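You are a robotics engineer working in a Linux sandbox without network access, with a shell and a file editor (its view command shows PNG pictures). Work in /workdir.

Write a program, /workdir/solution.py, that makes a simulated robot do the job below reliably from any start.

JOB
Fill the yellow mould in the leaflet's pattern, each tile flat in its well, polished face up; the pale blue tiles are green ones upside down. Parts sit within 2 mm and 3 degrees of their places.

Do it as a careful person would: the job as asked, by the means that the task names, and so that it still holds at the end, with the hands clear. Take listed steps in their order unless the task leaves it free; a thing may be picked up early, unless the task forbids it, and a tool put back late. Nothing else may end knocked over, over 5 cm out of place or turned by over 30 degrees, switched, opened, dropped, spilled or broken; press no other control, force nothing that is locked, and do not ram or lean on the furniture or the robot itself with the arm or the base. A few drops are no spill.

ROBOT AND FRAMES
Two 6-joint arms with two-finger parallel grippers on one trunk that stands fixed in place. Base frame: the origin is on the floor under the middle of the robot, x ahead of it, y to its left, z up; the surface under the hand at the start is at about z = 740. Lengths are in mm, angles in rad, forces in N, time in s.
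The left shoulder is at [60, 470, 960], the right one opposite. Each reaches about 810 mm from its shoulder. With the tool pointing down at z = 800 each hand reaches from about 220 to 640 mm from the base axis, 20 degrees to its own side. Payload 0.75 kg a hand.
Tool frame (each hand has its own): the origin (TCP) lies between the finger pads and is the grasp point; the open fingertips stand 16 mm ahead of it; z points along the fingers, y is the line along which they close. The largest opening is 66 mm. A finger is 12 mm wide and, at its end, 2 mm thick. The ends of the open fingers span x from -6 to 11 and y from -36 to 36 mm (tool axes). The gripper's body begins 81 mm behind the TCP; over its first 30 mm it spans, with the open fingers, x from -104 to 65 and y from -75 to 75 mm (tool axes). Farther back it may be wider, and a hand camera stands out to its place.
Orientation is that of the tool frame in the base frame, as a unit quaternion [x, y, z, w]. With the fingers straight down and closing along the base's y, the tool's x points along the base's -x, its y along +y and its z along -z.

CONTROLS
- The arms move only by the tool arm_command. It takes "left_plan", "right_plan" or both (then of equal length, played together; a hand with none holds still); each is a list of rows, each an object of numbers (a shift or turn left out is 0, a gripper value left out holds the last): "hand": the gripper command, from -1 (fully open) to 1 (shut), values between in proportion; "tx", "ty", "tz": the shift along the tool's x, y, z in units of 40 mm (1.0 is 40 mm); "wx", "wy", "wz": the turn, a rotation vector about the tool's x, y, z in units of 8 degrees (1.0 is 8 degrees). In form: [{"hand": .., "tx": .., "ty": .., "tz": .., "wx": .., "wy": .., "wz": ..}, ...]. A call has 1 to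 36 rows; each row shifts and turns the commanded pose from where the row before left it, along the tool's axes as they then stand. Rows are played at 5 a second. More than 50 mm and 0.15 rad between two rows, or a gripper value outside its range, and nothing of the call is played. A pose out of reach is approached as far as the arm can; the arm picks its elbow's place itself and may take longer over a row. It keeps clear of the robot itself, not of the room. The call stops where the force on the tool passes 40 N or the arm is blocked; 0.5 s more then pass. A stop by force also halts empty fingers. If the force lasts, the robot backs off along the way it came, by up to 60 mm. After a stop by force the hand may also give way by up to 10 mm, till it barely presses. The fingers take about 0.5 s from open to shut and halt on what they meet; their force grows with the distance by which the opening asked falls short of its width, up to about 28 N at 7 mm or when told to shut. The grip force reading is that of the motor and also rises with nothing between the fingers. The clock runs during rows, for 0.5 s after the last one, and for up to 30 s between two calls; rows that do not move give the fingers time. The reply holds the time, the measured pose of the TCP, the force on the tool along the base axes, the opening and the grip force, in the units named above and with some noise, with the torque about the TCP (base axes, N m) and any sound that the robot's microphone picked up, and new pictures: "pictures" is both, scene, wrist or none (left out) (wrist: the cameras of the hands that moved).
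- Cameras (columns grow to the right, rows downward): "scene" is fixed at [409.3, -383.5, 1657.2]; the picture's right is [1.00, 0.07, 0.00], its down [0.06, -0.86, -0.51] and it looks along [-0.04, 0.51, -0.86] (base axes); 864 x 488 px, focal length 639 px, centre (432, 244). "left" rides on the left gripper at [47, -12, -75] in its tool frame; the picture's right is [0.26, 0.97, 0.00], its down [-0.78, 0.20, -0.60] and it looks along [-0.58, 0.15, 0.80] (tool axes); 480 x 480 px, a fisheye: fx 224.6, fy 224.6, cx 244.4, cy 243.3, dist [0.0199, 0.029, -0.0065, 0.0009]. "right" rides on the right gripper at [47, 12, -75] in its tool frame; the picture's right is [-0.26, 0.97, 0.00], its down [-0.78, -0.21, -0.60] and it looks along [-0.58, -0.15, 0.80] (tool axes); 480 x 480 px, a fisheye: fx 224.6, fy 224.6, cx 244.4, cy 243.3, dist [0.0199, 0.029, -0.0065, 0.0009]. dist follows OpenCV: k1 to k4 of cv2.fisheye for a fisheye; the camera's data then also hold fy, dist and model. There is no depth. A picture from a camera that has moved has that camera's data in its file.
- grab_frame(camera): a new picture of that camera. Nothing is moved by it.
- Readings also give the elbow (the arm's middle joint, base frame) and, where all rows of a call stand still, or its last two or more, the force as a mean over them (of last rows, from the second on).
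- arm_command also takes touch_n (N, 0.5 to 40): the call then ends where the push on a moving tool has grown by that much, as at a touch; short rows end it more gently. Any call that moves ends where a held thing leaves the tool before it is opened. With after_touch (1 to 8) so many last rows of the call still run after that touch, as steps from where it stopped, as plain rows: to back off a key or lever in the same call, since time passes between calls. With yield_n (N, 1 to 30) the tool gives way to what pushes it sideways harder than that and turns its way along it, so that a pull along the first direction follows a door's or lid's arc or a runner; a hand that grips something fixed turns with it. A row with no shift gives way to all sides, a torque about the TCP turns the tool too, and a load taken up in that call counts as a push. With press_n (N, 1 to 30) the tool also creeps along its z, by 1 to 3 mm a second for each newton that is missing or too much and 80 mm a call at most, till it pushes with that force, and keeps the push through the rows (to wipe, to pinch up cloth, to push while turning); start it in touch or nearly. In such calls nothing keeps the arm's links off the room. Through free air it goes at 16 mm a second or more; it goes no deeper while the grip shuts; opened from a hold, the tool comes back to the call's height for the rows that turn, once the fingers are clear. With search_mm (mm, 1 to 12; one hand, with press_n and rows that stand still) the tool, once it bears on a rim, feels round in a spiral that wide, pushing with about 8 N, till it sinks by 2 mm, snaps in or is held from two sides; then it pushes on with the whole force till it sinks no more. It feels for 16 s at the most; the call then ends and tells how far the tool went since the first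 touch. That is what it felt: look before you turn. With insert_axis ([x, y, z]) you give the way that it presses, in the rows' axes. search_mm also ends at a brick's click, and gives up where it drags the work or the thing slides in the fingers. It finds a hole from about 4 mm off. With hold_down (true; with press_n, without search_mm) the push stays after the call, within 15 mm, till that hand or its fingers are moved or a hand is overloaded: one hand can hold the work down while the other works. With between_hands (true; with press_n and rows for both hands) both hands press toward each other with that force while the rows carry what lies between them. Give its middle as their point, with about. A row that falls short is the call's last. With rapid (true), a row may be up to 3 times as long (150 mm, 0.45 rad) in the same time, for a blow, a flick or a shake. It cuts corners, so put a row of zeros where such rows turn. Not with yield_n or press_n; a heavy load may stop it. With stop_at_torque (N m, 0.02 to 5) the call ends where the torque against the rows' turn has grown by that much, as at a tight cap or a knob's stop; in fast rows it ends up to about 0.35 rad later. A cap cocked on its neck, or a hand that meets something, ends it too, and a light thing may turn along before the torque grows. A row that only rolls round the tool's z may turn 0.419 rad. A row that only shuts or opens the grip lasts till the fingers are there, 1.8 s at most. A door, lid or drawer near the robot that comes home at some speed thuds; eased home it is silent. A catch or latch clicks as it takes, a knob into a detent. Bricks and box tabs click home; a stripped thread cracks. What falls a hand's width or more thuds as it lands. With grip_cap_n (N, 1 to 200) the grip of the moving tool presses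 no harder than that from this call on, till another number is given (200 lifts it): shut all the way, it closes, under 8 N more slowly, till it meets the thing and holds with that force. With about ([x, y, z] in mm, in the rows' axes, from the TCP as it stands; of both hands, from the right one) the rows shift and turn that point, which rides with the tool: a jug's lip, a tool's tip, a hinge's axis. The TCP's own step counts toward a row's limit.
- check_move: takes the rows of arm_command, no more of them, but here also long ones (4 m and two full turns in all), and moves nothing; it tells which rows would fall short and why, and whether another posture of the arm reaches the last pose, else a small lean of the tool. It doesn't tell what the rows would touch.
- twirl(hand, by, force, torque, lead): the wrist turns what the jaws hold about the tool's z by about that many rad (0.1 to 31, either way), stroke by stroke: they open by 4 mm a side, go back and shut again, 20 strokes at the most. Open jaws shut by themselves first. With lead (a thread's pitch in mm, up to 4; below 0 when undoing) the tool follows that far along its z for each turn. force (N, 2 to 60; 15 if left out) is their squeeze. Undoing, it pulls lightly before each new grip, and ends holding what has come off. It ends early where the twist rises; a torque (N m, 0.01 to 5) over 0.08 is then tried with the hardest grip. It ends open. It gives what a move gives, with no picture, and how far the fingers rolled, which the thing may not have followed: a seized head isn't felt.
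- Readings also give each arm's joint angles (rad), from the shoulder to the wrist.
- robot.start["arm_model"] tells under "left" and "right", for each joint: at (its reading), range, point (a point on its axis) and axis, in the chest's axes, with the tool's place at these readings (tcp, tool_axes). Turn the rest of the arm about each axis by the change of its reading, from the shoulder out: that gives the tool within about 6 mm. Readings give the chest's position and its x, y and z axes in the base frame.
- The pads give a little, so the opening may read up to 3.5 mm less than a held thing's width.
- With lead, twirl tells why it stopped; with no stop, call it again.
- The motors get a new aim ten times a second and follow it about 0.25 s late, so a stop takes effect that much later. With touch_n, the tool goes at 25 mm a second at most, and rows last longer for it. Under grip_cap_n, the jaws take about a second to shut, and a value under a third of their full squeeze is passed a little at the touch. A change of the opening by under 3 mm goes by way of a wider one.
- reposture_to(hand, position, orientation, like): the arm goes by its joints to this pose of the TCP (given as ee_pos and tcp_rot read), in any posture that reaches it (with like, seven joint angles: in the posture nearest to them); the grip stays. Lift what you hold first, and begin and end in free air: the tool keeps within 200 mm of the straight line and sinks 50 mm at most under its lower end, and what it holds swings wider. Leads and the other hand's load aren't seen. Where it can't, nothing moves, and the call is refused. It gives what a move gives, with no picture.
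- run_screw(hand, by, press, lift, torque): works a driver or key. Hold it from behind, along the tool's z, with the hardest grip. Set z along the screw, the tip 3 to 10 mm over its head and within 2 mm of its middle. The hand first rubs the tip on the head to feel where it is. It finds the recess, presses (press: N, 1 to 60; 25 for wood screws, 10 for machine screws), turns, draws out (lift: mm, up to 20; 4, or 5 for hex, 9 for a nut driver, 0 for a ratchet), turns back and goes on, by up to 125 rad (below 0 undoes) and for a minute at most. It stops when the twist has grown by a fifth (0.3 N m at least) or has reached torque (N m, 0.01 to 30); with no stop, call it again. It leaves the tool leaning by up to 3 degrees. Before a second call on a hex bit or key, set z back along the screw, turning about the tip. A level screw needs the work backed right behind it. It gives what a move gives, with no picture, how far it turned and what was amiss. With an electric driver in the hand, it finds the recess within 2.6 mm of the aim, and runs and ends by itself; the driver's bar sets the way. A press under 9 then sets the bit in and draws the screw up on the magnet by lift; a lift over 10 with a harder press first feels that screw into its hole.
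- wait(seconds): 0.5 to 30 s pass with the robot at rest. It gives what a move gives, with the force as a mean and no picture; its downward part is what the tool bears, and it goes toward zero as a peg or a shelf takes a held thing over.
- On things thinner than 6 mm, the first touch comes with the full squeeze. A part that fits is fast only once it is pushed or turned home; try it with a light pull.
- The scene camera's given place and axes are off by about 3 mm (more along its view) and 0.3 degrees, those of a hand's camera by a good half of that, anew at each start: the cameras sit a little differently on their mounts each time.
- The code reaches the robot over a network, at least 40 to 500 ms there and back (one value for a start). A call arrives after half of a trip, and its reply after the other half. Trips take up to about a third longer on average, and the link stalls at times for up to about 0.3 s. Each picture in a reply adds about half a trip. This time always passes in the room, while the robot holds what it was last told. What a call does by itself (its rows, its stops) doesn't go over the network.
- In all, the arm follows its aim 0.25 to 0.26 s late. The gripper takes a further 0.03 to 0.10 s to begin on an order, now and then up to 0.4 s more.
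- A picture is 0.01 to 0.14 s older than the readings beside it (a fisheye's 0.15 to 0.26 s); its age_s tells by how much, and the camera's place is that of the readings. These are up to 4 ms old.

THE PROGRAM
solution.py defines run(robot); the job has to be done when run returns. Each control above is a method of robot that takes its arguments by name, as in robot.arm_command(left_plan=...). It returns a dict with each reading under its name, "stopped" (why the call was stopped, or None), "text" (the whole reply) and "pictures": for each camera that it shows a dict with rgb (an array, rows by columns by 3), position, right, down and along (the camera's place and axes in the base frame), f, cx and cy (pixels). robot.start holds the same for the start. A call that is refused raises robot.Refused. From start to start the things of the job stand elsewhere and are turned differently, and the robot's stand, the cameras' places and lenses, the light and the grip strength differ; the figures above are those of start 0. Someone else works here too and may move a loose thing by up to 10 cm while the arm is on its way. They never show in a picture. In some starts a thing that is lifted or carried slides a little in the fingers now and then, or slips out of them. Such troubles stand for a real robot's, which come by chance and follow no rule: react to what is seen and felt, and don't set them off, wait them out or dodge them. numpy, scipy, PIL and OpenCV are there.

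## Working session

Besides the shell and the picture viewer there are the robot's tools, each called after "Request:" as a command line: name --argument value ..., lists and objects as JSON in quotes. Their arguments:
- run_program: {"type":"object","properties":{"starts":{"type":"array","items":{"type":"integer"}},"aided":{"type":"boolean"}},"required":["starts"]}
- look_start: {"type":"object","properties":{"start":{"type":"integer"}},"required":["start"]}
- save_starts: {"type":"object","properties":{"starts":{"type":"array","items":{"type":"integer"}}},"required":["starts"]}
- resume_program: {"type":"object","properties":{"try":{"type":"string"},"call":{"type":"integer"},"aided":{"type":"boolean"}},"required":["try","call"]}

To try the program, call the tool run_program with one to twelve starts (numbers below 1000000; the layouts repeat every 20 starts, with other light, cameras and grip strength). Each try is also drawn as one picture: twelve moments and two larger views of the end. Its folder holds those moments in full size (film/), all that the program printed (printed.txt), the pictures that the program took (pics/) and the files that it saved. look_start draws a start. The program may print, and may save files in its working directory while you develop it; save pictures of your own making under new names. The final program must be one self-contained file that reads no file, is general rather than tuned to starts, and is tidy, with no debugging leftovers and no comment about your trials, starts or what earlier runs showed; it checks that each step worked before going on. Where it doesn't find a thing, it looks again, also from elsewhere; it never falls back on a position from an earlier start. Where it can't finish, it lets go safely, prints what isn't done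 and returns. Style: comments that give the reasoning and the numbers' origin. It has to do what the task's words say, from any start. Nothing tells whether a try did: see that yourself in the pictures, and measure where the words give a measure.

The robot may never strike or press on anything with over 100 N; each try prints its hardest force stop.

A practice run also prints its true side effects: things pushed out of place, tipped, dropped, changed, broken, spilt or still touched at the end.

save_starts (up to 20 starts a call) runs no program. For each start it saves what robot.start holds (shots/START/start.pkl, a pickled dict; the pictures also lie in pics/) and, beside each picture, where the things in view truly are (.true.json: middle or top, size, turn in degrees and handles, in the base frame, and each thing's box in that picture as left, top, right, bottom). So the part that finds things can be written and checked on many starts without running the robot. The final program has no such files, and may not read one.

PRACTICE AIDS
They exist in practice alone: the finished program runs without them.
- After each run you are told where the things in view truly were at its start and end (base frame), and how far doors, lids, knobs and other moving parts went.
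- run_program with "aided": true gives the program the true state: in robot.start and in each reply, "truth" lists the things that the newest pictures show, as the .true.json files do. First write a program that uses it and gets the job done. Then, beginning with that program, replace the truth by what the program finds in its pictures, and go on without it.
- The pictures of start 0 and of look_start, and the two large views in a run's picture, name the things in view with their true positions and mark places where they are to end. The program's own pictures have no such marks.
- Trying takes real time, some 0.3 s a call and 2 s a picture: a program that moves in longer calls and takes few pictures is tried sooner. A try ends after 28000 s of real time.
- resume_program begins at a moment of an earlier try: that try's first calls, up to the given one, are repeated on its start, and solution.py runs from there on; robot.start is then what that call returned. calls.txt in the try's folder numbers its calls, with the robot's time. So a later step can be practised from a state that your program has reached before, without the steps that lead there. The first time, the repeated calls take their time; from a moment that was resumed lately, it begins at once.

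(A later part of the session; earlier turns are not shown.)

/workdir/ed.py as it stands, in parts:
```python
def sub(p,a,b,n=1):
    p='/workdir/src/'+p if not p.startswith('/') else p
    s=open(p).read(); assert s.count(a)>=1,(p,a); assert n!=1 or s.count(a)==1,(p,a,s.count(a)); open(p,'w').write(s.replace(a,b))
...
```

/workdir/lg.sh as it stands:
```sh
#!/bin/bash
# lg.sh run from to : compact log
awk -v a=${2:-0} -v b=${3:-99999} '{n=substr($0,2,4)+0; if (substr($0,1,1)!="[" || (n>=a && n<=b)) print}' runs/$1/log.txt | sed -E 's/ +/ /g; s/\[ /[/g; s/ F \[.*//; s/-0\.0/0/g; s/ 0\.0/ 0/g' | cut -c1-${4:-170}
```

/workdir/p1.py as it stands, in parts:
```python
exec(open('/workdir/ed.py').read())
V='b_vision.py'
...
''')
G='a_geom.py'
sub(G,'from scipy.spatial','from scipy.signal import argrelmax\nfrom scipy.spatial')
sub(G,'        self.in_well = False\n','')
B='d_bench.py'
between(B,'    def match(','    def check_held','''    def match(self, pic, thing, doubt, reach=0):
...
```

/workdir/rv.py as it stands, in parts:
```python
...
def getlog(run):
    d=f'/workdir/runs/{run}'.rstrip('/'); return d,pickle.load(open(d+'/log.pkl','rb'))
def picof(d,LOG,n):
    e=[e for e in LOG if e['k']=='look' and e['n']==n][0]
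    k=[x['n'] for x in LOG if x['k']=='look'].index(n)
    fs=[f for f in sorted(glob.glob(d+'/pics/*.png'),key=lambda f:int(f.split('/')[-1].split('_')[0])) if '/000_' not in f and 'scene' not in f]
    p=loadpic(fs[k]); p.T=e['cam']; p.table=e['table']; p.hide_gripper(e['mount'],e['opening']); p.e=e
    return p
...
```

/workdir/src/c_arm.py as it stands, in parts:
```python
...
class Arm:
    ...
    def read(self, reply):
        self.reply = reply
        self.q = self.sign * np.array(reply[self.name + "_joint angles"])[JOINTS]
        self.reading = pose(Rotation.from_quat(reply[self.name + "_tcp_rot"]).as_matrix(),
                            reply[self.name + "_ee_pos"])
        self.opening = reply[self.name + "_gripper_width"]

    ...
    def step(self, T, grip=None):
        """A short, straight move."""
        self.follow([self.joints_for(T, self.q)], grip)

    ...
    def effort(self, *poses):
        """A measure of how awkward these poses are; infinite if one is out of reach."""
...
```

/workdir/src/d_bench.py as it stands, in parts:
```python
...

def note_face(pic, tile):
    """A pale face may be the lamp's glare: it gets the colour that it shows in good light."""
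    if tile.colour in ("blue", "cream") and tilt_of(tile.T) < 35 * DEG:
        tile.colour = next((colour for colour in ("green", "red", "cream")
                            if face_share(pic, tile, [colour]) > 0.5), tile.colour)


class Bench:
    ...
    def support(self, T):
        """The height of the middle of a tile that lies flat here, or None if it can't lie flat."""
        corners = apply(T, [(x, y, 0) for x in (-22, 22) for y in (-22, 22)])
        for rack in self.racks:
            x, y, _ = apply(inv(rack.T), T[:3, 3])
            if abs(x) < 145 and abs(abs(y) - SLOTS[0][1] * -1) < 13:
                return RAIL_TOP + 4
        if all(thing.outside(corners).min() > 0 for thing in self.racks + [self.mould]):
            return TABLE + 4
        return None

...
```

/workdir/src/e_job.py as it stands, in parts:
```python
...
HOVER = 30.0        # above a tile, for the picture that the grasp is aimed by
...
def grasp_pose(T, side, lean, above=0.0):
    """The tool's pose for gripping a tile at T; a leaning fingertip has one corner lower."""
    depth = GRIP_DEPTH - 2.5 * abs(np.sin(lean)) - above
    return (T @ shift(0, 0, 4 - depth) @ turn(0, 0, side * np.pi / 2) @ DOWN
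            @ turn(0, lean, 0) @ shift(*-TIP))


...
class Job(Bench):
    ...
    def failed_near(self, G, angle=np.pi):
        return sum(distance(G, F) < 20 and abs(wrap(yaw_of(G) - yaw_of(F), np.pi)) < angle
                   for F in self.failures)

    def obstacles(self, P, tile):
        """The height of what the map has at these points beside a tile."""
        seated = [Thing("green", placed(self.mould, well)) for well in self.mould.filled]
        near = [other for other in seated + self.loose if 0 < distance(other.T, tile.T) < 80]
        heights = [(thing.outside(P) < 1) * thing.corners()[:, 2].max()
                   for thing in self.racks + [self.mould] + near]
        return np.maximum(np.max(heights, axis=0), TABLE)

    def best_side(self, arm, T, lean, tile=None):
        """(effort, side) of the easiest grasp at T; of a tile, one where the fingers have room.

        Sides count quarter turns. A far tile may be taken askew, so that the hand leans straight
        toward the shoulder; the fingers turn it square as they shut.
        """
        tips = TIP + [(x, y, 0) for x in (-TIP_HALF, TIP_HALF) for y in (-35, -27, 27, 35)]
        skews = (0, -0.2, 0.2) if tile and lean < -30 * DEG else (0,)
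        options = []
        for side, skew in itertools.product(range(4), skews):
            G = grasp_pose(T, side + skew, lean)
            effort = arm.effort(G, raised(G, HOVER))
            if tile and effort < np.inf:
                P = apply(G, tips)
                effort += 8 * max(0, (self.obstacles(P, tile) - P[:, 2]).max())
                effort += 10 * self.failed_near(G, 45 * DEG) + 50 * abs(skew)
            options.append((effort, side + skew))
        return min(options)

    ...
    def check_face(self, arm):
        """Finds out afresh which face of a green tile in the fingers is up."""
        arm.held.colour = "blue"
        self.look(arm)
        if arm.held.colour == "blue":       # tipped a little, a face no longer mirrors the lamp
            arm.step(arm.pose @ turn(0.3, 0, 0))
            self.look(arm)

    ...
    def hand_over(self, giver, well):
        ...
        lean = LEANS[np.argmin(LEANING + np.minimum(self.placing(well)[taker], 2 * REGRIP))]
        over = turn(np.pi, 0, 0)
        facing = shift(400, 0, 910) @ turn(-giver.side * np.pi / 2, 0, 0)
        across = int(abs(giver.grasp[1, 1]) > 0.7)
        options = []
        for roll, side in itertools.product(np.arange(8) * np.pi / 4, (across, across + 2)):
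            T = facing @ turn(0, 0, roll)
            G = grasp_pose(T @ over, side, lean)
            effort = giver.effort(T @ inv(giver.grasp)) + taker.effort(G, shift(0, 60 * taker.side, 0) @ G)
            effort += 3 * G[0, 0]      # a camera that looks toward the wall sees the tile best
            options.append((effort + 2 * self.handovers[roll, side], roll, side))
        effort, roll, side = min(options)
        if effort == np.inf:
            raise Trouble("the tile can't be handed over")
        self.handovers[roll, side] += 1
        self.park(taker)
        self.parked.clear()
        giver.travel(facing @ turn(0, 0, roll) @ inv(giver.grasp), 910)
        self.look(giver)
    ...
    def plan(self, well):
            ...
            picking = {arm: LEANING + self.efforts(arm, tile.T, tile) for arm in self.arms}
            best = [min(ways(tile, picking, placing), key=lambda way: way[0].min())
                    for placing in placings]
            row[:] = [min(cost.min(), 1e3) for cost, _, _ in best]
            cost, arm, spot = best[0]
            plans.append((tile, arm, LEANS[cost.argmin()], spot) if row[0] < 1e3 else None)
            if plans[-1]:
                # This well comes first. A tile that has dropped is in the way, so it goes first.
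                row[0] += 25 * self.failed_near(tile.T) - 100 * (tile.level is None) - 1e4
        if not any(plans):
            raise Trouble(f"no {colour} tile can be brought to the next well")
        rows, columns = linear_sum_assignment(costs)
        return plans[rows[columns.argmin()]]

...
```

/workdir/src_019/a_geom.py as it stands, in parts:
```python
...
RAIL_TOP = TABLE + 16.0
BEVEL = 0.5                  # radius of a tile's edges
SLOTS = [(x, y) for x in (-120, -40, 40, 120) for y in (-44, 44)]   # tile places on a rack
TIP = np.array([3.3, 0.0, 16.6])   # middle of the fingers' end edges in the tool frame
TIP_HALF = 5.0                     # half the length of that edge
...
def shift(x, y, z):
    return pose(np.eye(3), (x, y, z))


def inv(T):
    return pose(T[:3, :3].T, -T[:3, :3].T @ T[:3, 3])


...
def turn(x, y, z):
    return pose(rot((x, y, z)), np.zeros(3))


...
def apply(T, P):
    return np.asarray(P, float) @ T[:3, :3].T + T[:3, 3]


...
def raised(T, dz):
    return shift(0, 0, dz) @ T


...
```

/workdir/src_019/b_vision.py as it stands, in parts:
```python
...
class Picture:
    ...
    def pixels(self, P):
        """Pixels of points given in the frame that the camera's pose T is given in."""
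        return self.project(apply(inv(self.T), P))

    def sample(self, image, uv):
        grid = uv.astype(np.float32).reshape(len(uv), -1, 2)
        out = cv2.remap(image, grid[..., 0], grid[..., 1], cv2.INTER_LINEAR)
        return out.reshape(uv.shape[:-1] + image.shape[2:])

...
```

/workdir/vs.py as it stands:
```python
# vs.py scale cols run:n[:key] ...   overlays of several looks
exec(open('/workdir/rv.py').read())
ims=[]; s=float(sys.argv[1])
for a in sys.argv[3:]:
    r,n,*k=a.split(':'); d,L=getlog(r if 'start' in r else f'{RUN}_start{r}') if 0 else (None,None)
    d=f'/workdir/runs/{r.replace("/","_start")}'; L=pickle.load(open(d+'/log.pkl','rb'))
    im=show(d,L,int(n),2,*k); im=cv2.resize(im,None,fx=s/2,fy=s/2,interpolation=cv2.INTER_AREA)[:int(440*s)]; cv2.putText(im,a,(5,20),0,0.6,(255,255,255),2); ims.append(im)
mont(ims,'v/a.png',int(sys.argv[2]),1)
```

```bash
cd /workdir && ./lg.sh 021_start66 214 247 230; ./lg.sh 021_start66 354 356 200;  ./lg.sh 021_start66 432 471 200
```

```text
[214 396] STOPPED stopped in row 3 (left hand): the held thing left the tool; the commanded pose is now the measured one
[214 396] restart [-0.6 3.1 -25.9 -0.6 0.7 0.7]
[214 396] trouble: stopped in row 3 (left hand): the held thing left the tool; the commanded pose is now the measured one
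[214 396] recover
[216 399] step [0.3 3.3 29.8] miss [-0.6 -1.9 0.9] [-0.1 -0.3 -0.2]
[217 400] survey
[219 405] match mould 60 0.85 [-0.7 -0.1 -0.2] [0 0.1 0.1]
[219 405] scan [('r', 1.97, 484, 360), ('r', 1.75, 613, 289), ('b', 1.98, 415, -24), ('g', 1.73, 404, 369)]
[221 409] match rack 60 0.99 [0.3 0 -0.1] [-0.1 -0.1 -0.1]
[221 409] scan [('r', 1.0, 486, 363), ('g', 1.98, 417, 459), ('b', 0.98, 405, 371), ('g', 1.73, 564, 352), ('c', 2.0, 496, 449), ('c', 1.99, 576, 440)]
[224 417] match rack 60 0.99 [0.4 0 0.1] [0.0 0 0.1]
[224 417] scan [('r', 1.89, 662, -207), ('r', 1.59, 648, -122), ('g', 1.98, 500, -235), ('b', 1.98, 407, -162), ('c', 2.0, 485, -147)]
[224 417] loose 13 [('c', 496, 449, 760.0), ('c', 485, -147, 760.0), ('c', 576, 440, 760.0), ('g', 500, -235, 760.0), ('b', 415, -24, 744.0), ('g', 417, 459, 760.0), ('b', 407, -162, 760.0), ('r', 484, 360, 760.0), ('r', 662, -207
[224 417] (3, 3) red red False left -5
[224 417] pick
[227 433] match red 30 0.94 [3.9 6.3 -4.9] [1.0 -2.9 0.5]
[227 433] grip
[228 434] step [4.7 8.9 -29.9] miss [0.8 -5.1 7.1] [-0.5 -0.3 -0.3]
[229 436] step [-0.8 5.1 -7.1] miss [1.4 -5.0 7.0] [-0.5 -0.7 -0.5]
[230 437] step [-1.4 5.0 -7.0] miss [1.5 -5.0 6.9] [-0.5 -0.8 -0.3]
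[230 437] trouble: something is in the hand's way
[230 437] recover
[232 440] step [-4.1 -5.9 29.1] miss [-2.5 2.4 -6.1] [0.5 0.4 0]
[233 441] survey
[235 443] match mould 60 0.88 [2.0 2.9 -0.1] [-0.1 0.1 -0.6]
[235 443] scan [('r', 1.96, 484, 360), ('r', 1.71, 613, 289), ('b', 1.99, 415, -24), ('g', 1.67, 405, 369)]
[237 448] match rack 60 0.99 [0.1 0.1 0.3] [-0.1 -0.1 -0.1]
[237 448] scan [('r', 1.0, 486, 361), ('g', 1.99, 417, 460), ('b', 0.98, 405, 371), ('g', 1.77, 564, 352), ('c', 2.0, 496, 449), ('c', 2.0, 576, 440)]
[240 456] match rack 60 1.00 [-0.2 -0.1 -0.1] [0.0 0 0]
[240 456] scan [('r', 1.75, 662, -207), ('r', 1.31, 647, -123), ('g', 1.98, 500, -235), ('b', 1.98, 407, -162), ('c', 2.0, 485, -147)]
[240 456] loose 13 [('c', 496, 449, 760.0), ('c', 485, -147, 760.0), ('c', 576, 440, 760.0), ('g', 417, 460, 760.0), ('b', 415, -24, 744.0), ('g', 500, -235, 760.0), ('b', 407, -162, 760.0), ('r', 484, 360, 760.0), ('g', 564, 352,
[240 456] (3, 3) red red False left -5
[240 456] pick
[243 471] match red 30 0.97 [3.6 6.2 -5.1] [0.9 -2.0 0.6]
[243 471] grip
[244 473] step [6.1 9.7 -29.3] miss [0.4 -4.0 6.7] [-0.4 -0.7 -0.3]
[245 474] step [-0.4 4.0 -6.7] miss [1.9 -4.0 7.0] [-0.4 -0.8 -0.3]
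[246 475] step [-1.9 4.0 -7.0] miss [2.6 -4.0 7.1] [-0.4 -1.1 -0.3]
[247 476] step [-2.6 4.0 -7.1] miss [2.7 -4.0 6.8] [-0.4 -1.1 -0.3]
[247 476] trouble: something is in the hand's way
[247 476] recover
[354 678] step [47.8 40.2 0] miss [0.7 4.0 0.1] [0.1 0.1 0.5]
[355 678] match mould 10 0.98 [0.4 0 -0.1] [-0.1 0 -0.2]
[355 678] misfit [0 0] 1.11
[355 678] (2, 2) red red False left 10
[355 678] pick
[355 678] trouble: out of reach
[355 678] recover
[432 827] match mould 0 0.93 [-0.9 0.3 0.3] [0 0 0.2]
[432 827] state [0.1 0.1] h -4.2 [0.1 -0.1 0] depth 4.2
[432 827] let_go
[434 830] step [0.0 0 25.0] miss [0.7 -0.1 1.1] [0.1 0 -0.1]
[435 832] step [47.6 42.9 0] miss [1.9 3.5 3.3] [-0.1 -0.1 0.4]
[436 832] match mould 10 0.96 [0.1 -0.4 -0.5] [0.3 -0.1 0.1]
[436 832] misfit [0 0] 1.11
[436 832] (1, 0) green green False right -45
[436 832] pick
[439 848] match green 30 0.57 [-7.9 -3.4 -5.0] [0.4 0.2 -2.5]
[439 848] grip
[440 850] step [-5.1 -2.0 -29.5] miss [1.6 1.9 2.5] [0.5 -0.7 0.2]
[441 851] step [-1.6 -1.9 -2.5] miss [0.2 0.6 0.1] [0.1 -0.3 0]
[442 851] match green 0 0.44 [0.0 0 0] [0.0 0 0]
[442 851] match green 10 0.44 [0.0 0 0] [0.0 0 0]
[442 851] match green 4 0.44 [1.1 -0.1 0.5] [0.2 0.1 -0.6]
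[443 854] gripped 47.0 depth 6.9
[444 855] step [0.0 0 25.0] miss [-0.5 -0.2 -1.6] [-0.2 0.3 -0.2]
[444 855] insert
[446 861] match green held 0 0.55 [0.0 -0.4 0.2] [1.1 -0.4 0.2]
[447 861] match green held 0 0.54 [0.0 0 0] [0.1 0 0.1]
[447 861] match mould 30 0.86 [1.4 -3.5 10.6] [2.5 -0.9 -2.8]
[447 861] state [-6.1 0.7] h 61.3 [-2.0 0 3.0] depth 7.0
[448 865] step [-6.6 -3.3 -50.4] miss [1.8 0.5 0.6] [-0.4 0 0]
[449 866] step [-1.8 -0.5 -9.1] miss [0.0 0.8 0.9] [0.0 0.2 0.1]
[450 866] match green held 0 0.84 [0.5 0.5 -0.7] [-3.3 -1.9 0.3]
[450 866] match mould 0 0.60 [-0.1 -1.1 0.1] [0.0 0 -0.1]
[450 866] state [-2.5 -0.4] h 1.5 [-2.6 -2.6 0.4] depth 6.5
[451 868] step [-0.4 -3.0 -6.8] miss [2.1 -0.7 -1.1] [-0.1 -0.1 -0.4]
[452 869] step [-2.1 0.7 1.1] miss [1.3 -0.1 -1.1] [0.1 0 -0.4]
[453 870] step [-1.3 0.1 1.1] miss [1.3 -0.2 -1.1] [0.1 0 -0.4]
[454 872] step [-3.6 4.6 0.6] miss [1.5 -2.1 0.7] [-0.1 0.1 0.2]
[455 873] step [-1.5 2.1 -0.7] miss [1.8 -1.5 0.6] [-0.1 0.1 0.1]
[456 874] step [-1.8 1.5 -0.6] miss [1.6 -1.6 -0.1] [-0.1 0 0]
[457 874] match mould 0 00 [0.0 0 0] [0.0 0 0]
[457 874] match mould 110 00 [0.0 0 0] [0.0 0 0]
[457 874] match mould 4 00 [0.0 0 0] [0.0 0 0]
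[457 874] trouble: the mould isn't seen
[457 874] recover
[459 879] step [-7.0 -18.0 22.9] miss [-0.5 0.3 -3.5] [-0.3 0.1 0]
[461 883] match mould 60 0.91 [-5.8 -2.7 -0.2] [-0.3 0.6 2.0]
[461 883] state [30.0 -147.9] h 163.0 [-31.3 28.7 -72.2] depth 6.5
[461 883] insert
[464 888] match mould 30 0.85 [0.2 -3.5 0.9] [0.3 -0.2 -0.8]
[464 888] state [-2.3 -1.0] h 70.0 [-0.6 0.3 0.6] depth 6.5
[465 891] step [-1.0 -1.6 -58.2] miss [-1.0 0.6 0.7] [0.2 -0.1 -0.2]
[466 892] step [1.0 -0.6 -9.2] miss [-1.7 0.8 0.5] [0.1 0.2 0]
[467 893] step [1.7 -0.8 -0.5] miss [-0.7 0.4 0.7] [0.2 0.1 0.1]
[468 893] match mould 0 0.65 [0.4 -0.4 0.3] [0.0 0 0]
[468 893] state [-0.9 -1.8] h 4.0 [0.2 0.1 0.1] depth 6.5
[469 896] step [0.9 -0.4 -6.6] miss [-1.3 -0.2 0.1] [0.0 0.2 0]
[470 897] step [-1.0 4.5 -0.6] miss [0.8 -1.5 0.7] [0.1 -0.2 0]
[471 897] match mould 0 00 [0.0 0 0] [0.0 0 0]
[471 897] match mould 110 00 [0.0 0 0] [0.0 0 0]
[471 897] match mould 4 00 [0.0 0 0] [0.0 0 0]
[471 897] trouble: the mould isn't seen
```

```bash
cd /workdir && python3 vs.py 1 3 021/66:227 021/66:439 021/66:442 021/66:447 021/66:457 021/66:471 2>&1 | tail -3; sed -n '226,231p' runs/021_start66/calls.txt | cut -c1-250
```

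```text
226 432.9 s arm_command
227 433.1 s grab_frame
228 434.5 s arm_command
229 435.7 s arm_command
230 437.0 s arm_command
231 438.2 s arm_command
```

View /workdir/v/a.png

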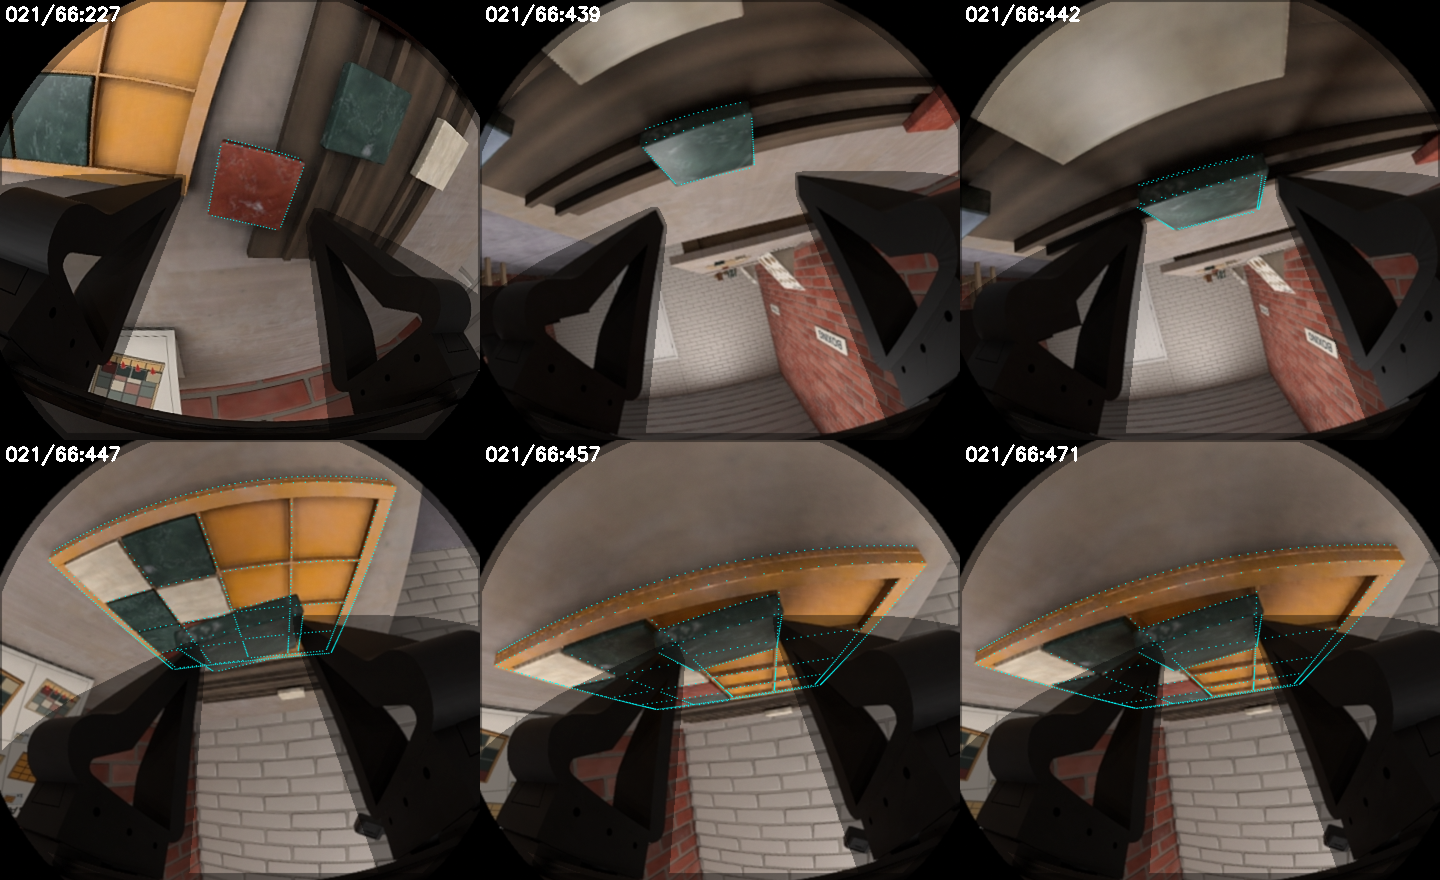

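```bash
cd /workdir && cat t70.py; python3 t70.py 021_start66 225 231; python3 t70.py 021_start66 290 297; ./lg.sh 021_start66 289 298 200; cat t64.py
```

```text
import pickle,sys,numpy as np
np.set_printoptions(precision=0,suppress=True,linewidth=170,floatmode='fixed')
L=pickle.load(open(f'runs/{sys.argv[1]}/log.pkl','rb')); a,b=int(sys.argv[2]),int(sys.argv[3])
f=lambda v:' '.join(f'{x*1e3:4.0f}' for x in v)
for e in L:
    if e['k']=='play' and a<=e['n']<=b:
        w=e.get('want')
        print(e['n'],e['arm'][0],'q',f(e['q'][:6]),'| need',f((w-e['q0'])[:6]) if w is not None else ' '*14,'| went',f((e['q']-e['q0'])[:6]),'| aim-q',f((e['aim'][:6]-e['q'])[:6]),'| bias',f(e['bias']*[1e-3,1e-3,1e-3,1,1,1]),np.array(e['force']))
225 r q   80 -255 2403   66 1012   10 | need                | went -449 -923 1455    0 -513 -475 | aim-q   -6  -11    5    1  -12   -6 | bias   -2    0    3    3  -10    2 [7. 2. 1.]
226 l q -393 1058  728  164 1353 -302 | need                | went -266 1336 -1695  208  386 -140 | aim-q   -5  -18  -10    3   -3   -8 | bias    0    0    2   -0   -3   -2 [-19.   8.   2.]
228 l q -393 1044  838  206 1197 -347 | need    5   -4  116   50 -163  -51 | went    0  -14  110   42 -156  -45 | aim-q    9  -28    5    9   -8   -9 | bias    2   -2    4   -3  -12   -2 [17. -7. -1.]
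229 l q -394 1042  843  211 1189 -351 | need    5   10    6    8   -6   -6 | went   -1   -2    5    5   -8   -4 | aim-q   11   -2   -0    4    1   -5 | bias    1   -1    2    0  -10    0 [-2. -1.  8.]
230 l q -394 1040  848  211 1185 -354 | need    6   12    1    3    2   -2 | went    0   -2    5    0   -4   -3 | aim-q   11    0   -5    4    7   -2 | bias    1    1    0    3   -7    2 [10. -6.  9.]
231 l q -394 1040  848  213 1183 -354 | need                | went    0    0    0    2   -2    0 | aim-q   11    0   -5    2    9   -2 | bias    1    2   -2    5   -3    4 [10. -6. 10.]
290 r q   82 -258 2409   72 1005   12 | need                | went -445 -925 1468    6 -524 -468 | aim-q   -7   -8   -1   -5   -5   -7 | bias   -3    1    3    3  -16    3 [ 8.  1. -0.]
291 l q -248  524 1710  -47  883 -215 | need                | went -124  796 -702   -5  -93  -51 | aim-q   -6  -13  -13    1    2   -9 | bias    0   -0    0   -2   -6   -4 [-9.  4.  2.]
293 l q -244  581 1728  -44  803 -227 | need    6   56   19    2  -79  -11 | went    4   57   18    3  -80  -12 | aim-q    7   -7    1    0   -0   -2 | bias    0   -0    2   -2   -7   -1 [ 3. -1.  4.]
295 l q -243  581 1730  -45  799 -227 | need                | went    1    0    2   -1   -4    0 | aim-q    6   -7   -1    1    4   -2 | bias    0   -0    2   -2   -7   -1 [ 2. -2.  5.]
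296 l q -244  531 1717  -40  859 -232 | need   -1  -53   -9    3   61   -5 | went   -1  -50  -13    5   60   -5 | aim-q    0  -34  -10   -1    2   -3 | bias    0   -0    2   -2   -7   -1 [ 1.  1. -6.]
297 l q -398  820 1021 -141 1150 -138 | need                | went -154  289 -696 -101  291   94 | aim-q    0   -2  -33   -7    6   11 | bias   -0    0    2   -2   -6   -0 [-15.   7.  -1.]
[289 572] match rack 60 0.99 [-0.3 0.3 0.1] [0.0 0.1 0]
[289 572] scan [('r', 1.87, 662, -207), ('r', 1.61, 647, -122), ('b', 1.97, 407, -162), ('g', 1.94, 500, -234), ('c', 1.89, 485, -147)]
[289 572] loose 13 [('c', 496, 449, 760.0), ('b', 415, -23, 744.0), ('g', 417, 460, 760.0), ('b', 407, -162, 760.0), ('c', 576, 440, 760.0), ('g', 500, -234, 760.0), ('c', 485, -147, 760.0), ('r', 662
[289 572] (3, 3) red red False left 0
[289 572] pick
[292 586] match red 30 0.89 [-0.3 3.8 0.1] [0.1 -0.1 0.7]
[292 586] grip
[293 588] step [-0.8 3.6 -29.3] miss [0.7 -1.0 0.1] [0.0 -0.2 0]
[294 588] match red 0 0.83 [0.1 0.1 0.1] [0 0 0]
[295 590] gripped 47.1 depth 5.0
[296 591] step [0.0 0 25.0] miss [1.1 0 -0.3] [0.1 -0.1 0.1]
[296 591] insert
[298 593] match mould 30 0.93 [2.0 3.8 0] [0.1 -0.1 0.5]
[298 593] state [0.9 -8.4] h 69.9 [0.2 0.2 -0.4] depth 5.0
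exec(open('/workdir/rv.py').read())
np.set_printoptions(precision=2,suppress=True,linewidth=150)
for a in sys.argv[1:]:
    r,n=a.split(':'); p,e,t=replay(r,int(n),-2); print(a,e['colour'],e['score'],e['reach'])
    for reaches in [(5,3,2,1.5,1.5),(10,7,4,2.5,1.5,1.5)]:
        t.T=e['before']; s=fit(p,t,e['doubt'],e['loose'],reaches); d=difference(t.T,e['before'])
        print('  ',s,round(quality(s,2),2),d[:3],d[3:]/DEG, wrong_wells(p,t,e['loose']) if t.kind=='mould' else (face_share(p,t,PALE),face_share(p,t,LOOKS[t.colour])))
```

```bash
cd /workdir && ./lg.sh 021_start61 31 39 180; echo ...; ./lg.sh 021_start61 283 296 220; echo ...; ./lg.sh 021_start71 233 242 180; echo ...; ./lg.sh 021_start71 278 288 200; cat rv.py
```

```text
[32 63] match cream 30 1.00 [0.1 0 -3.5] [0.1 1.1 -1.2]
[32 63] grip
[33 65] step [2.0 0.3 -35.8] miss [0.5 0.6 0.4] [0 0.1 -0.2]
[34 65] match cream 0 0.96 [0.0 -0.6 0.3] [-0.1 0.4 -0.2]
[35 67] gripped 47.1 depth 5.4
[36 68] step [0.0 0 25.0] miss [-2.3 2.9 -9.8] [1.0 0.8 -0.1]
[36 68] insert
[38 73] match cream held 0 0.61 [1.6 -0.7 3.2] [-1.5 -1.0 0.2]
[38 73] match mould 30 0.96 [5.5 0 -0.4] [0.1 -1.2 -0.2]
[38 73] state [1.1 -4.0] h 71.0 [-1.5 0.5 0.2] depth 8.2
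[38 73] trouble: the tile has slid up between the fingers
[38 73] recover
[39 75] step [-19.5 -0.3 22.8] miss [-0.1 -2.1 0.3] [-0.3 -0.1 0]
...
[283 507] step [-0.3 -0.4 -33.1] miss [1.9 1.3 3.3] [0.2 -0.3 -0.2]
[284 508] step [-1.9 -1.3 -3.3] miss [1.0 0.9 2.1] [0.2 -0.3 -0.2]
[285 509] step [-1.0 -0.9 -2.1] miss [1.1 0.3 1.6] [0 -0.3 0]
[286 510] step [-1.1 -0.3 -1.6] miss [1.0 0.2 1.4] [0 -0.3 0]
[287 510] match green 0 0.78 [0.2 0.3 0.8] [-0.1 0 0]
[288 512] gripped 46.9 depth 5.2
[289 514] step [0.0 0 25.0] miss [1.2 0.5 -1.4] [0.1 -0.4 -0.4]
[289 514] insert
[291 518] match blue held 0 0.91 [-0.2 0.6 2.0] [0.0 0.5 -0.2]
[292 521] STOPPED stopped in row 5 (right hand): the force on the tool passed its limit at 40 N (the readings are from after the stop); the commanded pose is now the measured one
[292 521] restart [5.6 16.0 -42.4 17.1 -235.5 -85.7]
[292 521] trouble: stopped in row 5 (right hand): the force on the tool passed its limit at 40 N (the readings are from after the stop); the commanded pose is now the measured one
[292 521] recover
[294 523] step [5.9 -9.2 27.9] miss [-2.1 -2.8 -8.7] [-0.5 0.8 0.1]
[296 526] match mould 60 0.75 [-6.5 8.6 1.5] [0.6 -0.3 -0.2]
[296 526] state [97.3 -116.7] h 171.9 [-20.0 -6.1 79.4] depth 7.2
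[296 526] insert
...
[233 427] step [0.0 0 25.0] miss [-0.2 0.4 -1.2] [-0.1 0 -0.1]
[233 427] insert
[235 432] match red held 0 0.84 [-1.5 0.4 1.5] [-0.8 -0.1 0.2]
[235 432] match mould 30 0.95 [-0.3 0.1 -0.1] [-0.1 0 -0.3]
[235 432] state [0.3 -1.4] h 70.9 [-0.9 -0.1 0.1] depth 7.1
[236 436] step [2.4 -1.6 -59.3] miss [-3.2 1.5 -2.3] [0.5 0.7 0.3]
[237 437] step [3.2 -1.5 -6.2] miss [-0.2 -0.3 -1.3] [0.0 0 0.4]
[238 437] match mould 0 0.92 [0.3 0.6 0.2] [0.0 0 0.3]
[238 437] state [-2.0 -3.4] h 2.0 [0 0 0.1] depth 7.1
[239 439] step [0.1 1.3 -4.8] miss [0 -0.8 -0.2] [0.1 0 0]
[240 441] step [-3.1 4.6 -0.3] miss [0.9 -0.6 0.4] [-0.3 -0.2 0]
[241 441] match red held 0 0.90 [-0.8 -0.2 0.8] [-0.8 -0.6 -0.9]
[241 441] match mould 0 0.96 [-0.2 1.0 -0.2] [0 0 0.1]
[241 441] state [0.3 0] h -2.7 [-0.9 -0.8 -1.0] depth 8.1
[241 441] trouble: the tile has slid up between the fingers
[241 441] recover
[242 443] step [-2.9 3.5 29.7] miss [0.7 0.2 0.1] [0.0 -0.1 -0.5]
...
[278 513] step [-0.3 1.0 -28.2] miss [0.9 2.6 3.8] [0.3 -0.1 -0.2]
[279 515] step [-0.9 -2.6 -3.8] miss [-0.2 0.6 0.8] [0 0.1 -0.2]
[280 516] step [0.2 -0.6 -0.8] miss [1.0 -0.1 -1.1] [0.2 -0.2 0]
[281 517] step [-1.0 0.1 1.1] miss [1.9 0.7 1.2] [0.2 -0.3 -0.2]
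[282 517] match blue 0 0.82 [-0.4 -0.5 0.5] [0.1 -0.1 0.1]
[283 519] gripped 47.1 depth 2.7
[284 521] step [0.0 0 25.0] miss [0.5 1.4 0.6] [0.2 -0.3 0.2]
[284 521] hand_over
[287 530] match blue held 0 0.74 [-0.9 -3.4 -0.8] [0.4 0.2 0.3]
[287 530] trouble: out of reach
[287 530] recover
# replay helpers
exec(open('/workdir/dev.py').read())
def getlog(run):
    d=f'/workdir/runs/{run}'.rstrip('/'); return d,pickle.load(open(d+'/log.pkl','rb'))
def picof(d,LOG,n):
    e=[e for e in LOG if e['k']=='look' and e['n']==n][0]
    k=[x['n'] for x in LOG if x['k']=='look'].index(n)
    fs=[f for f in sorted(glob.glob(d+'/pics/*.png'),key=lambda f:int(f.split('/')[-1].split('_')[0])) if '/000_' not in f and 'scene' not in f]
    p=loadpic(fs[k]); p.T=e['cam']; p.table=e['table']; p.hide_gripper(e['mount'],e['opening']); p.e=e
    return p
def thingof(e,key='after'):
    t=Thing(e['colour'],e[key]); t.filled={w:None for w in e['filled']}; return t
def show(d,LOG,n,s=2,key='after'):
    p=picof(d,LOG,n); ms=[e for e in LOG if e['k']=='match' and e['n']==n]
    im=None
    for e in ms:
        p.T=e['cam']
        o=overlay(p,[thingof(e,key)],s,e['loose'] if e['colour'] in('mould','rack') else [])
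        if im is None: im=o
        else:
            base=overlay(p,[],s); m=(o!=base).any(2); im[m]=o[m]
    return im if im is not None else overlay(p,[],s)
def zoom(d,LOG,n,z=4,r=90,which=0,key='after',gain=1.0,raw=False):
    p=picof(d,LOG,n); ms=[e for e in LOG if e['k']=='match' and e['n']==n]; e=ms[which]; p.T=e['cam']
    t=thingof(e,key); ts=[] if raw else [t]+[thingof(x) for x in ms if x['colour'] in('mould',)][-1:]
    im=crop(p,t,z,r,ts,gain); cv2.putText(im,str(n),(5,20),0,0.7,(255,255,255),2); return im
PAT=dict(zip(WELLS,[dict(R='red',G='green',C='cream')[c] for c in 'CGGRGCRGGRCGRGGC']))
def thingof(e,key='after'):
    t=Thing(e['colour'],e[key]); t.filled={w:Thing(PAT[w],np.eye(4)) for w in e['filled']}; return t
def replay(run,n,which=-1):
    d,L=getlog(run.replace('/','_start')+'/'); p=picof(d,L,n); ms=[e for e in L if e['k']=='match' and e['n']==n]
    for h in ms:
        if h['held']: p.T=h['cam']; hh=h
    if any(h['held'] for h in ms) and not ms[which]['held']: p.hide(thingof(hh))
    e=ms[which]; p.T=e['cam']; return p,e,thingof(e,'before')
```

```bash
cd /workdir && python3 t70.py 021_start61 289 294; python3 sm.py 021_start61/ 275 310 | cut -c1-700; python3 sm.py 021_start71/ 230 330 | cut -c1-500; python3 vs.py 1 3 021/61:34 021/61:38 021/61:287 021/61:291 021/71:282 021/71:287 2>&1 | tail -3
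```

```text
289 r q  536  820 1244  213 1386  508 | need    1  -47   -0   -3   48   13 | went    0  -47    0   -3   39   16 | aim-q    1  -35   -8   -1   10   -0 | bias   -0    1   -1   -2    5   -4 [10.  6. -6.]
290 r q  970  976  756  117 1096 2360 | need                | went  434  156 -488  -96 -290 1852 | aim-q    5  -12  -18   -7   -6    7 | bias   -1    1   -0   -2    7   -3 [-11. -15.  -0.]
292 r q  902 1150  291  309 1562 2300 | need                | went  -68  174 -465  192  466  -60 | aim-q    0  -26   -9    0    0    0 | bias    0    0    0    0    0    0 [ 1. -1.  0.]
293 l q -143 -253 2405   17 1021 -122 | need                | went    4   -3    5   -2   -4    5 | aim-q   10  -11   -5    3   -2   10 | bias    1   -1   -1    2    1   -6 [-1. -1. -0.]
294 r q  883 1121  288  318 1616 2299 | need  -17  -48    5    3   48   -1 | went  -19  -29   -3    9   54   -1 | aim-q   -2  -57    6   -5   -5   -3 | bias    0    0    0    0    0    0 [ 5.  6. -3.]
 M[0,0],1.11
279 488s (1, 0) green green right 25: g5.2 H291:0.91[-0.2,0.6,2.0,0.0,0.5,-0.2] #292 STOPPED stopped in row 5 (right hand): the force on the tool passed it #292 restart [5.6 16.0 -42.4 17.1 -235.5 -85.7] #292 trouble: stopped in row 5 (right hand): the force on the tool passed i #292 recover !296 mould 60 0.75 [-6.5 8.6 1.5] . !299 mould 30 0.96 [4.0 2.7 9.4] . H303:0.69[-0.1,-0.0,-0.2,-0.3,0.1,-0.1] <-2.0,0.4,2.5|-0.1> H306:0.84[0.1,0.1,0.4,0.2,0.2,-0.0] <-2.3,-0.8,2.9|-0.1>
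 g5.4 H235:0.84[-1.5,0.4,1.5,-0.8,-0.1,0.2] . <-2.0,-3.4,2.0|0.1> H241:0.90[-0.8,-0.2,0.8,-0.8,-0.6,-0.9] <0.3,-0.0,-2.7|-1.0> #241 trouble: the tile has slid up between the fingers #241 recover . #245 set_down
254 461s (2, 2) red red left 0: g4.3 H263:0.92[-1.5,0.3,0.2,-0.1,0.6,0.0] . <-1.8,-2.2,2.8|0.1> H270:0.78[-0.7,-0.2,0.7,-0.5,-0.3,-0.6] <0.5,0.1,-2.7|-0.7> M[0,0],1.11
274 492s (2, 3) green blue right 15: g2.7 #284 hand_over H287:0.74[-0.9,-3.4,-0.8,0.4,0.2,0.3] #287 trouble: out of reach #287 recover . #293 hand_over !298 shaded 40 0.84 [16.8 10.1 11.3] g4.0 H312:0.92[-0.6,0.1,0.1,-1.0,-1.3,-0.4] . <-1.9,-2.9,3.8|-0.1> H319:0.76[-0.6,-0.0,0.4,-1.0,-1.5,-0.7] <0.3,0.1,-3.4|-0.6> M[0,0],1.11
323 593s (1, 0) green green left 0:
```

View /workdir/v/a.png

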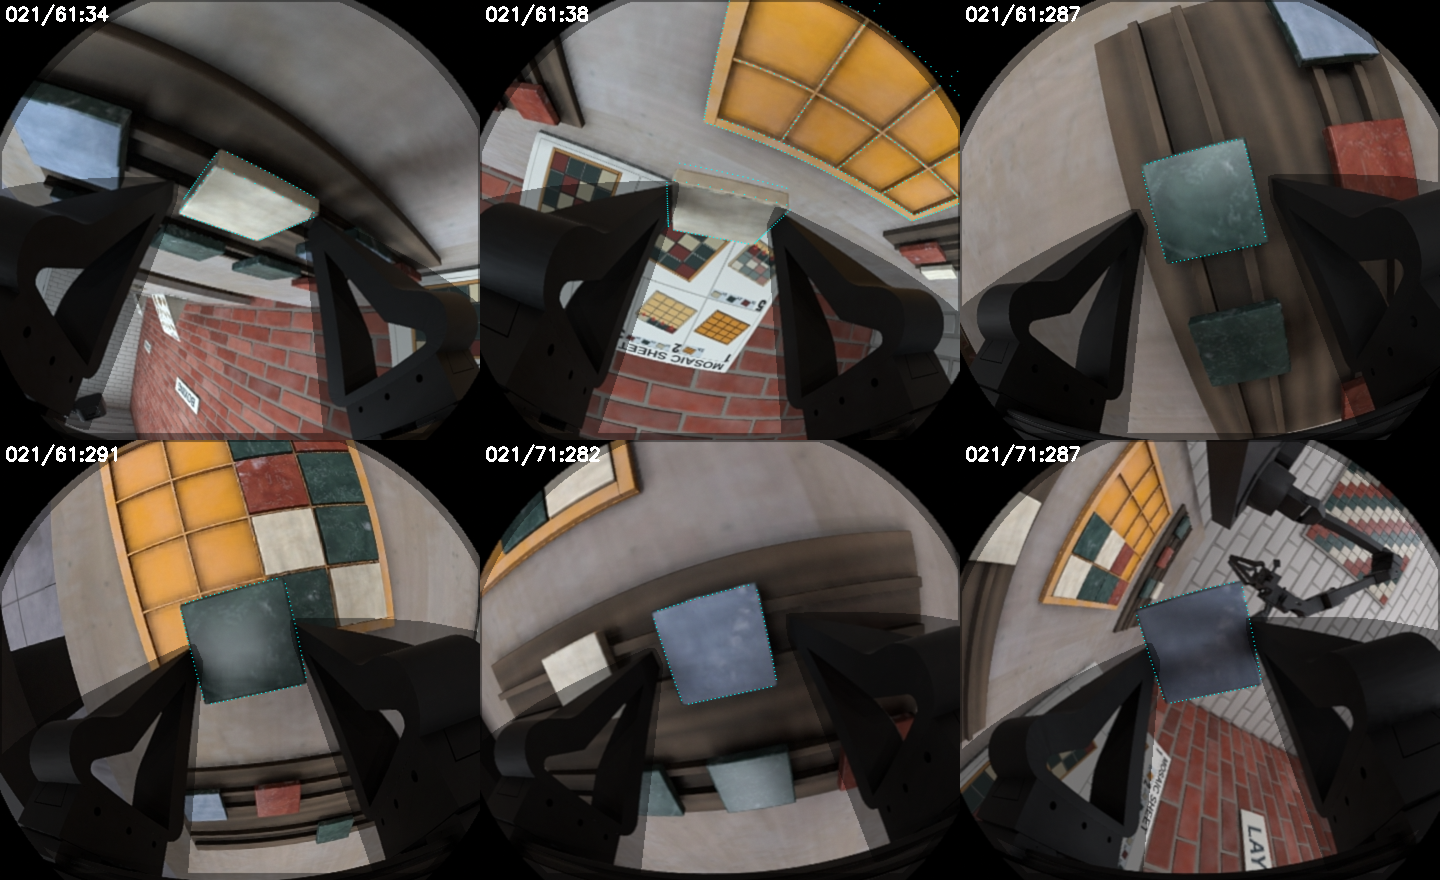

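```bash
cd /workdir && cat > /tmp/edit3.py <<'EOF'
exec(open('/workdir/ed.py').read())
sub('e_job.py','''            arm.step(arm.pose @ turn(0.3, 0, 0))
''','''            arm.step(min((arm.pose @ turn(tip, 0, 0) for tip in (-0.3, 0.3)), key=arm.stretch))
''')
sub('e_job.py','''            effort = giver.effort(T @ inv(giver.grasp)) + taker.effort(G, shift(0, 60 * taker.side, 0) @ G)
''','''            effort = giver.effort(T @ inv(giver.grasp))
            effort += taker.effort(G, grasp_pose(T @ over, side, lean, 120))
''')
sub('e_job.py','''            effort = arm.effort(G, raised(G, HOVER))
''','''            effort = arm.effort(G, grasp_pose(T, side + skew, lean, HOVER))
''')
sub('e_job.py','''                   for thing in self.racks + [self.mould] + near]
        return''','''                   for thing in self.racks + [self.mould] + near]
        heights += [over_rails(rack, P, 4) * RAIL_TOP for rack in self.racks]
        return''')
sub('d_bench.py','''        for rack in self.racks:
            x, y, _ = apply(inv(rack.T), T[:3, 3])
            if abs(x) < 145 and abs(abs(y) - SLOTS[0][1] * -1) < 13:
                return RAIL_TOP + 4
''','''        if any(over_rails(rack, T[:3, 3], -2) for rack in self.racks):
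            return RAIL_TOP + 4
''')
sub('d_bench.py','''def note_face(pic, tile):''','''def over_rails(rack, P, margin):
    """Which of these points are over one of the rack's two pairs of rails, or this near to it."""
    x, y, _ = apply(inv(rack.T), P).T
    return (abs(x) < RAILS[0] + margin) & (abs(abs(y) - RACK_ROW) < RAILS[1] + margin)


def note_face(pic, tile):''')
sub('a_geom.py','''SLOTS = [(x, y) for x in (-120, -40, 40, 120) for y in (-44, 44)]   # tile places on a rack
''','''RACK_ROW = 44.0              # from a rack's middle to each of its two rows of tiles
RAILS = (150.0, 15.0)        # half the length and half the width of the pair of rails under a row
SLOTS = [(x, y) for x in (-120, -40, 40, 120) for y in (-RACK_ROW, RACK_ROW)]
''')
sub('e_job.py','''                row[0] += 25 * self.failed_near(tile.T) - 100 * (tile.level is None) - 1e4
''','''                row[0] += 50 * self.failed_near(tile.T) - 100 * (tile.level != RAIL_TOP + 4) - 1e4
''')
EOF
python3 /tmp/edit3.py
cat > t73.py <<'EOF'
exec(open('/workdir/rv.py').read())
d,L=getlog('021_start61/')
# rails: rectify a picture onto the plane of the rails' tops, in the rack's frame
ims=[]
for run in ('021_start86/',):
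    d,L=getlog(run)
    es=[e for e in L if e['k']=='match' and e['colour']=='rack' and e['score']>0.9][-2:]
    for e in es:
        p=picof(d,L,e['n']); p.T=e['cam']
        x,y=np.meshgrid(np.arange(-180,180,.3),np.arange(-100,100,.3))
        im=p.sample(p.rgb,p.pixels(apply(e['after'],np.stack([x,y,0*x+13],-1))))[...,::-1]
        im=np.clip(im*2.2,0,255).astype(np.uint8)
        for yy in (-59,-29,29,59): cv2.line(im,(0,int((yy+100)/.3)),(300,int((yy+100)/.3)),(0,255,255),1)
        for xx in (-150,150): cv2.line(im,(int((xx+180)/.3),0),(int((xx+180)/.3),60),(0,255,255),1)
        ims.append(im)
cv2.imwrite('v/a.png',ims[-1])
EOF
OMP_NUM_THREADS=1 python3 t73.py
```

```text
(no output)
```

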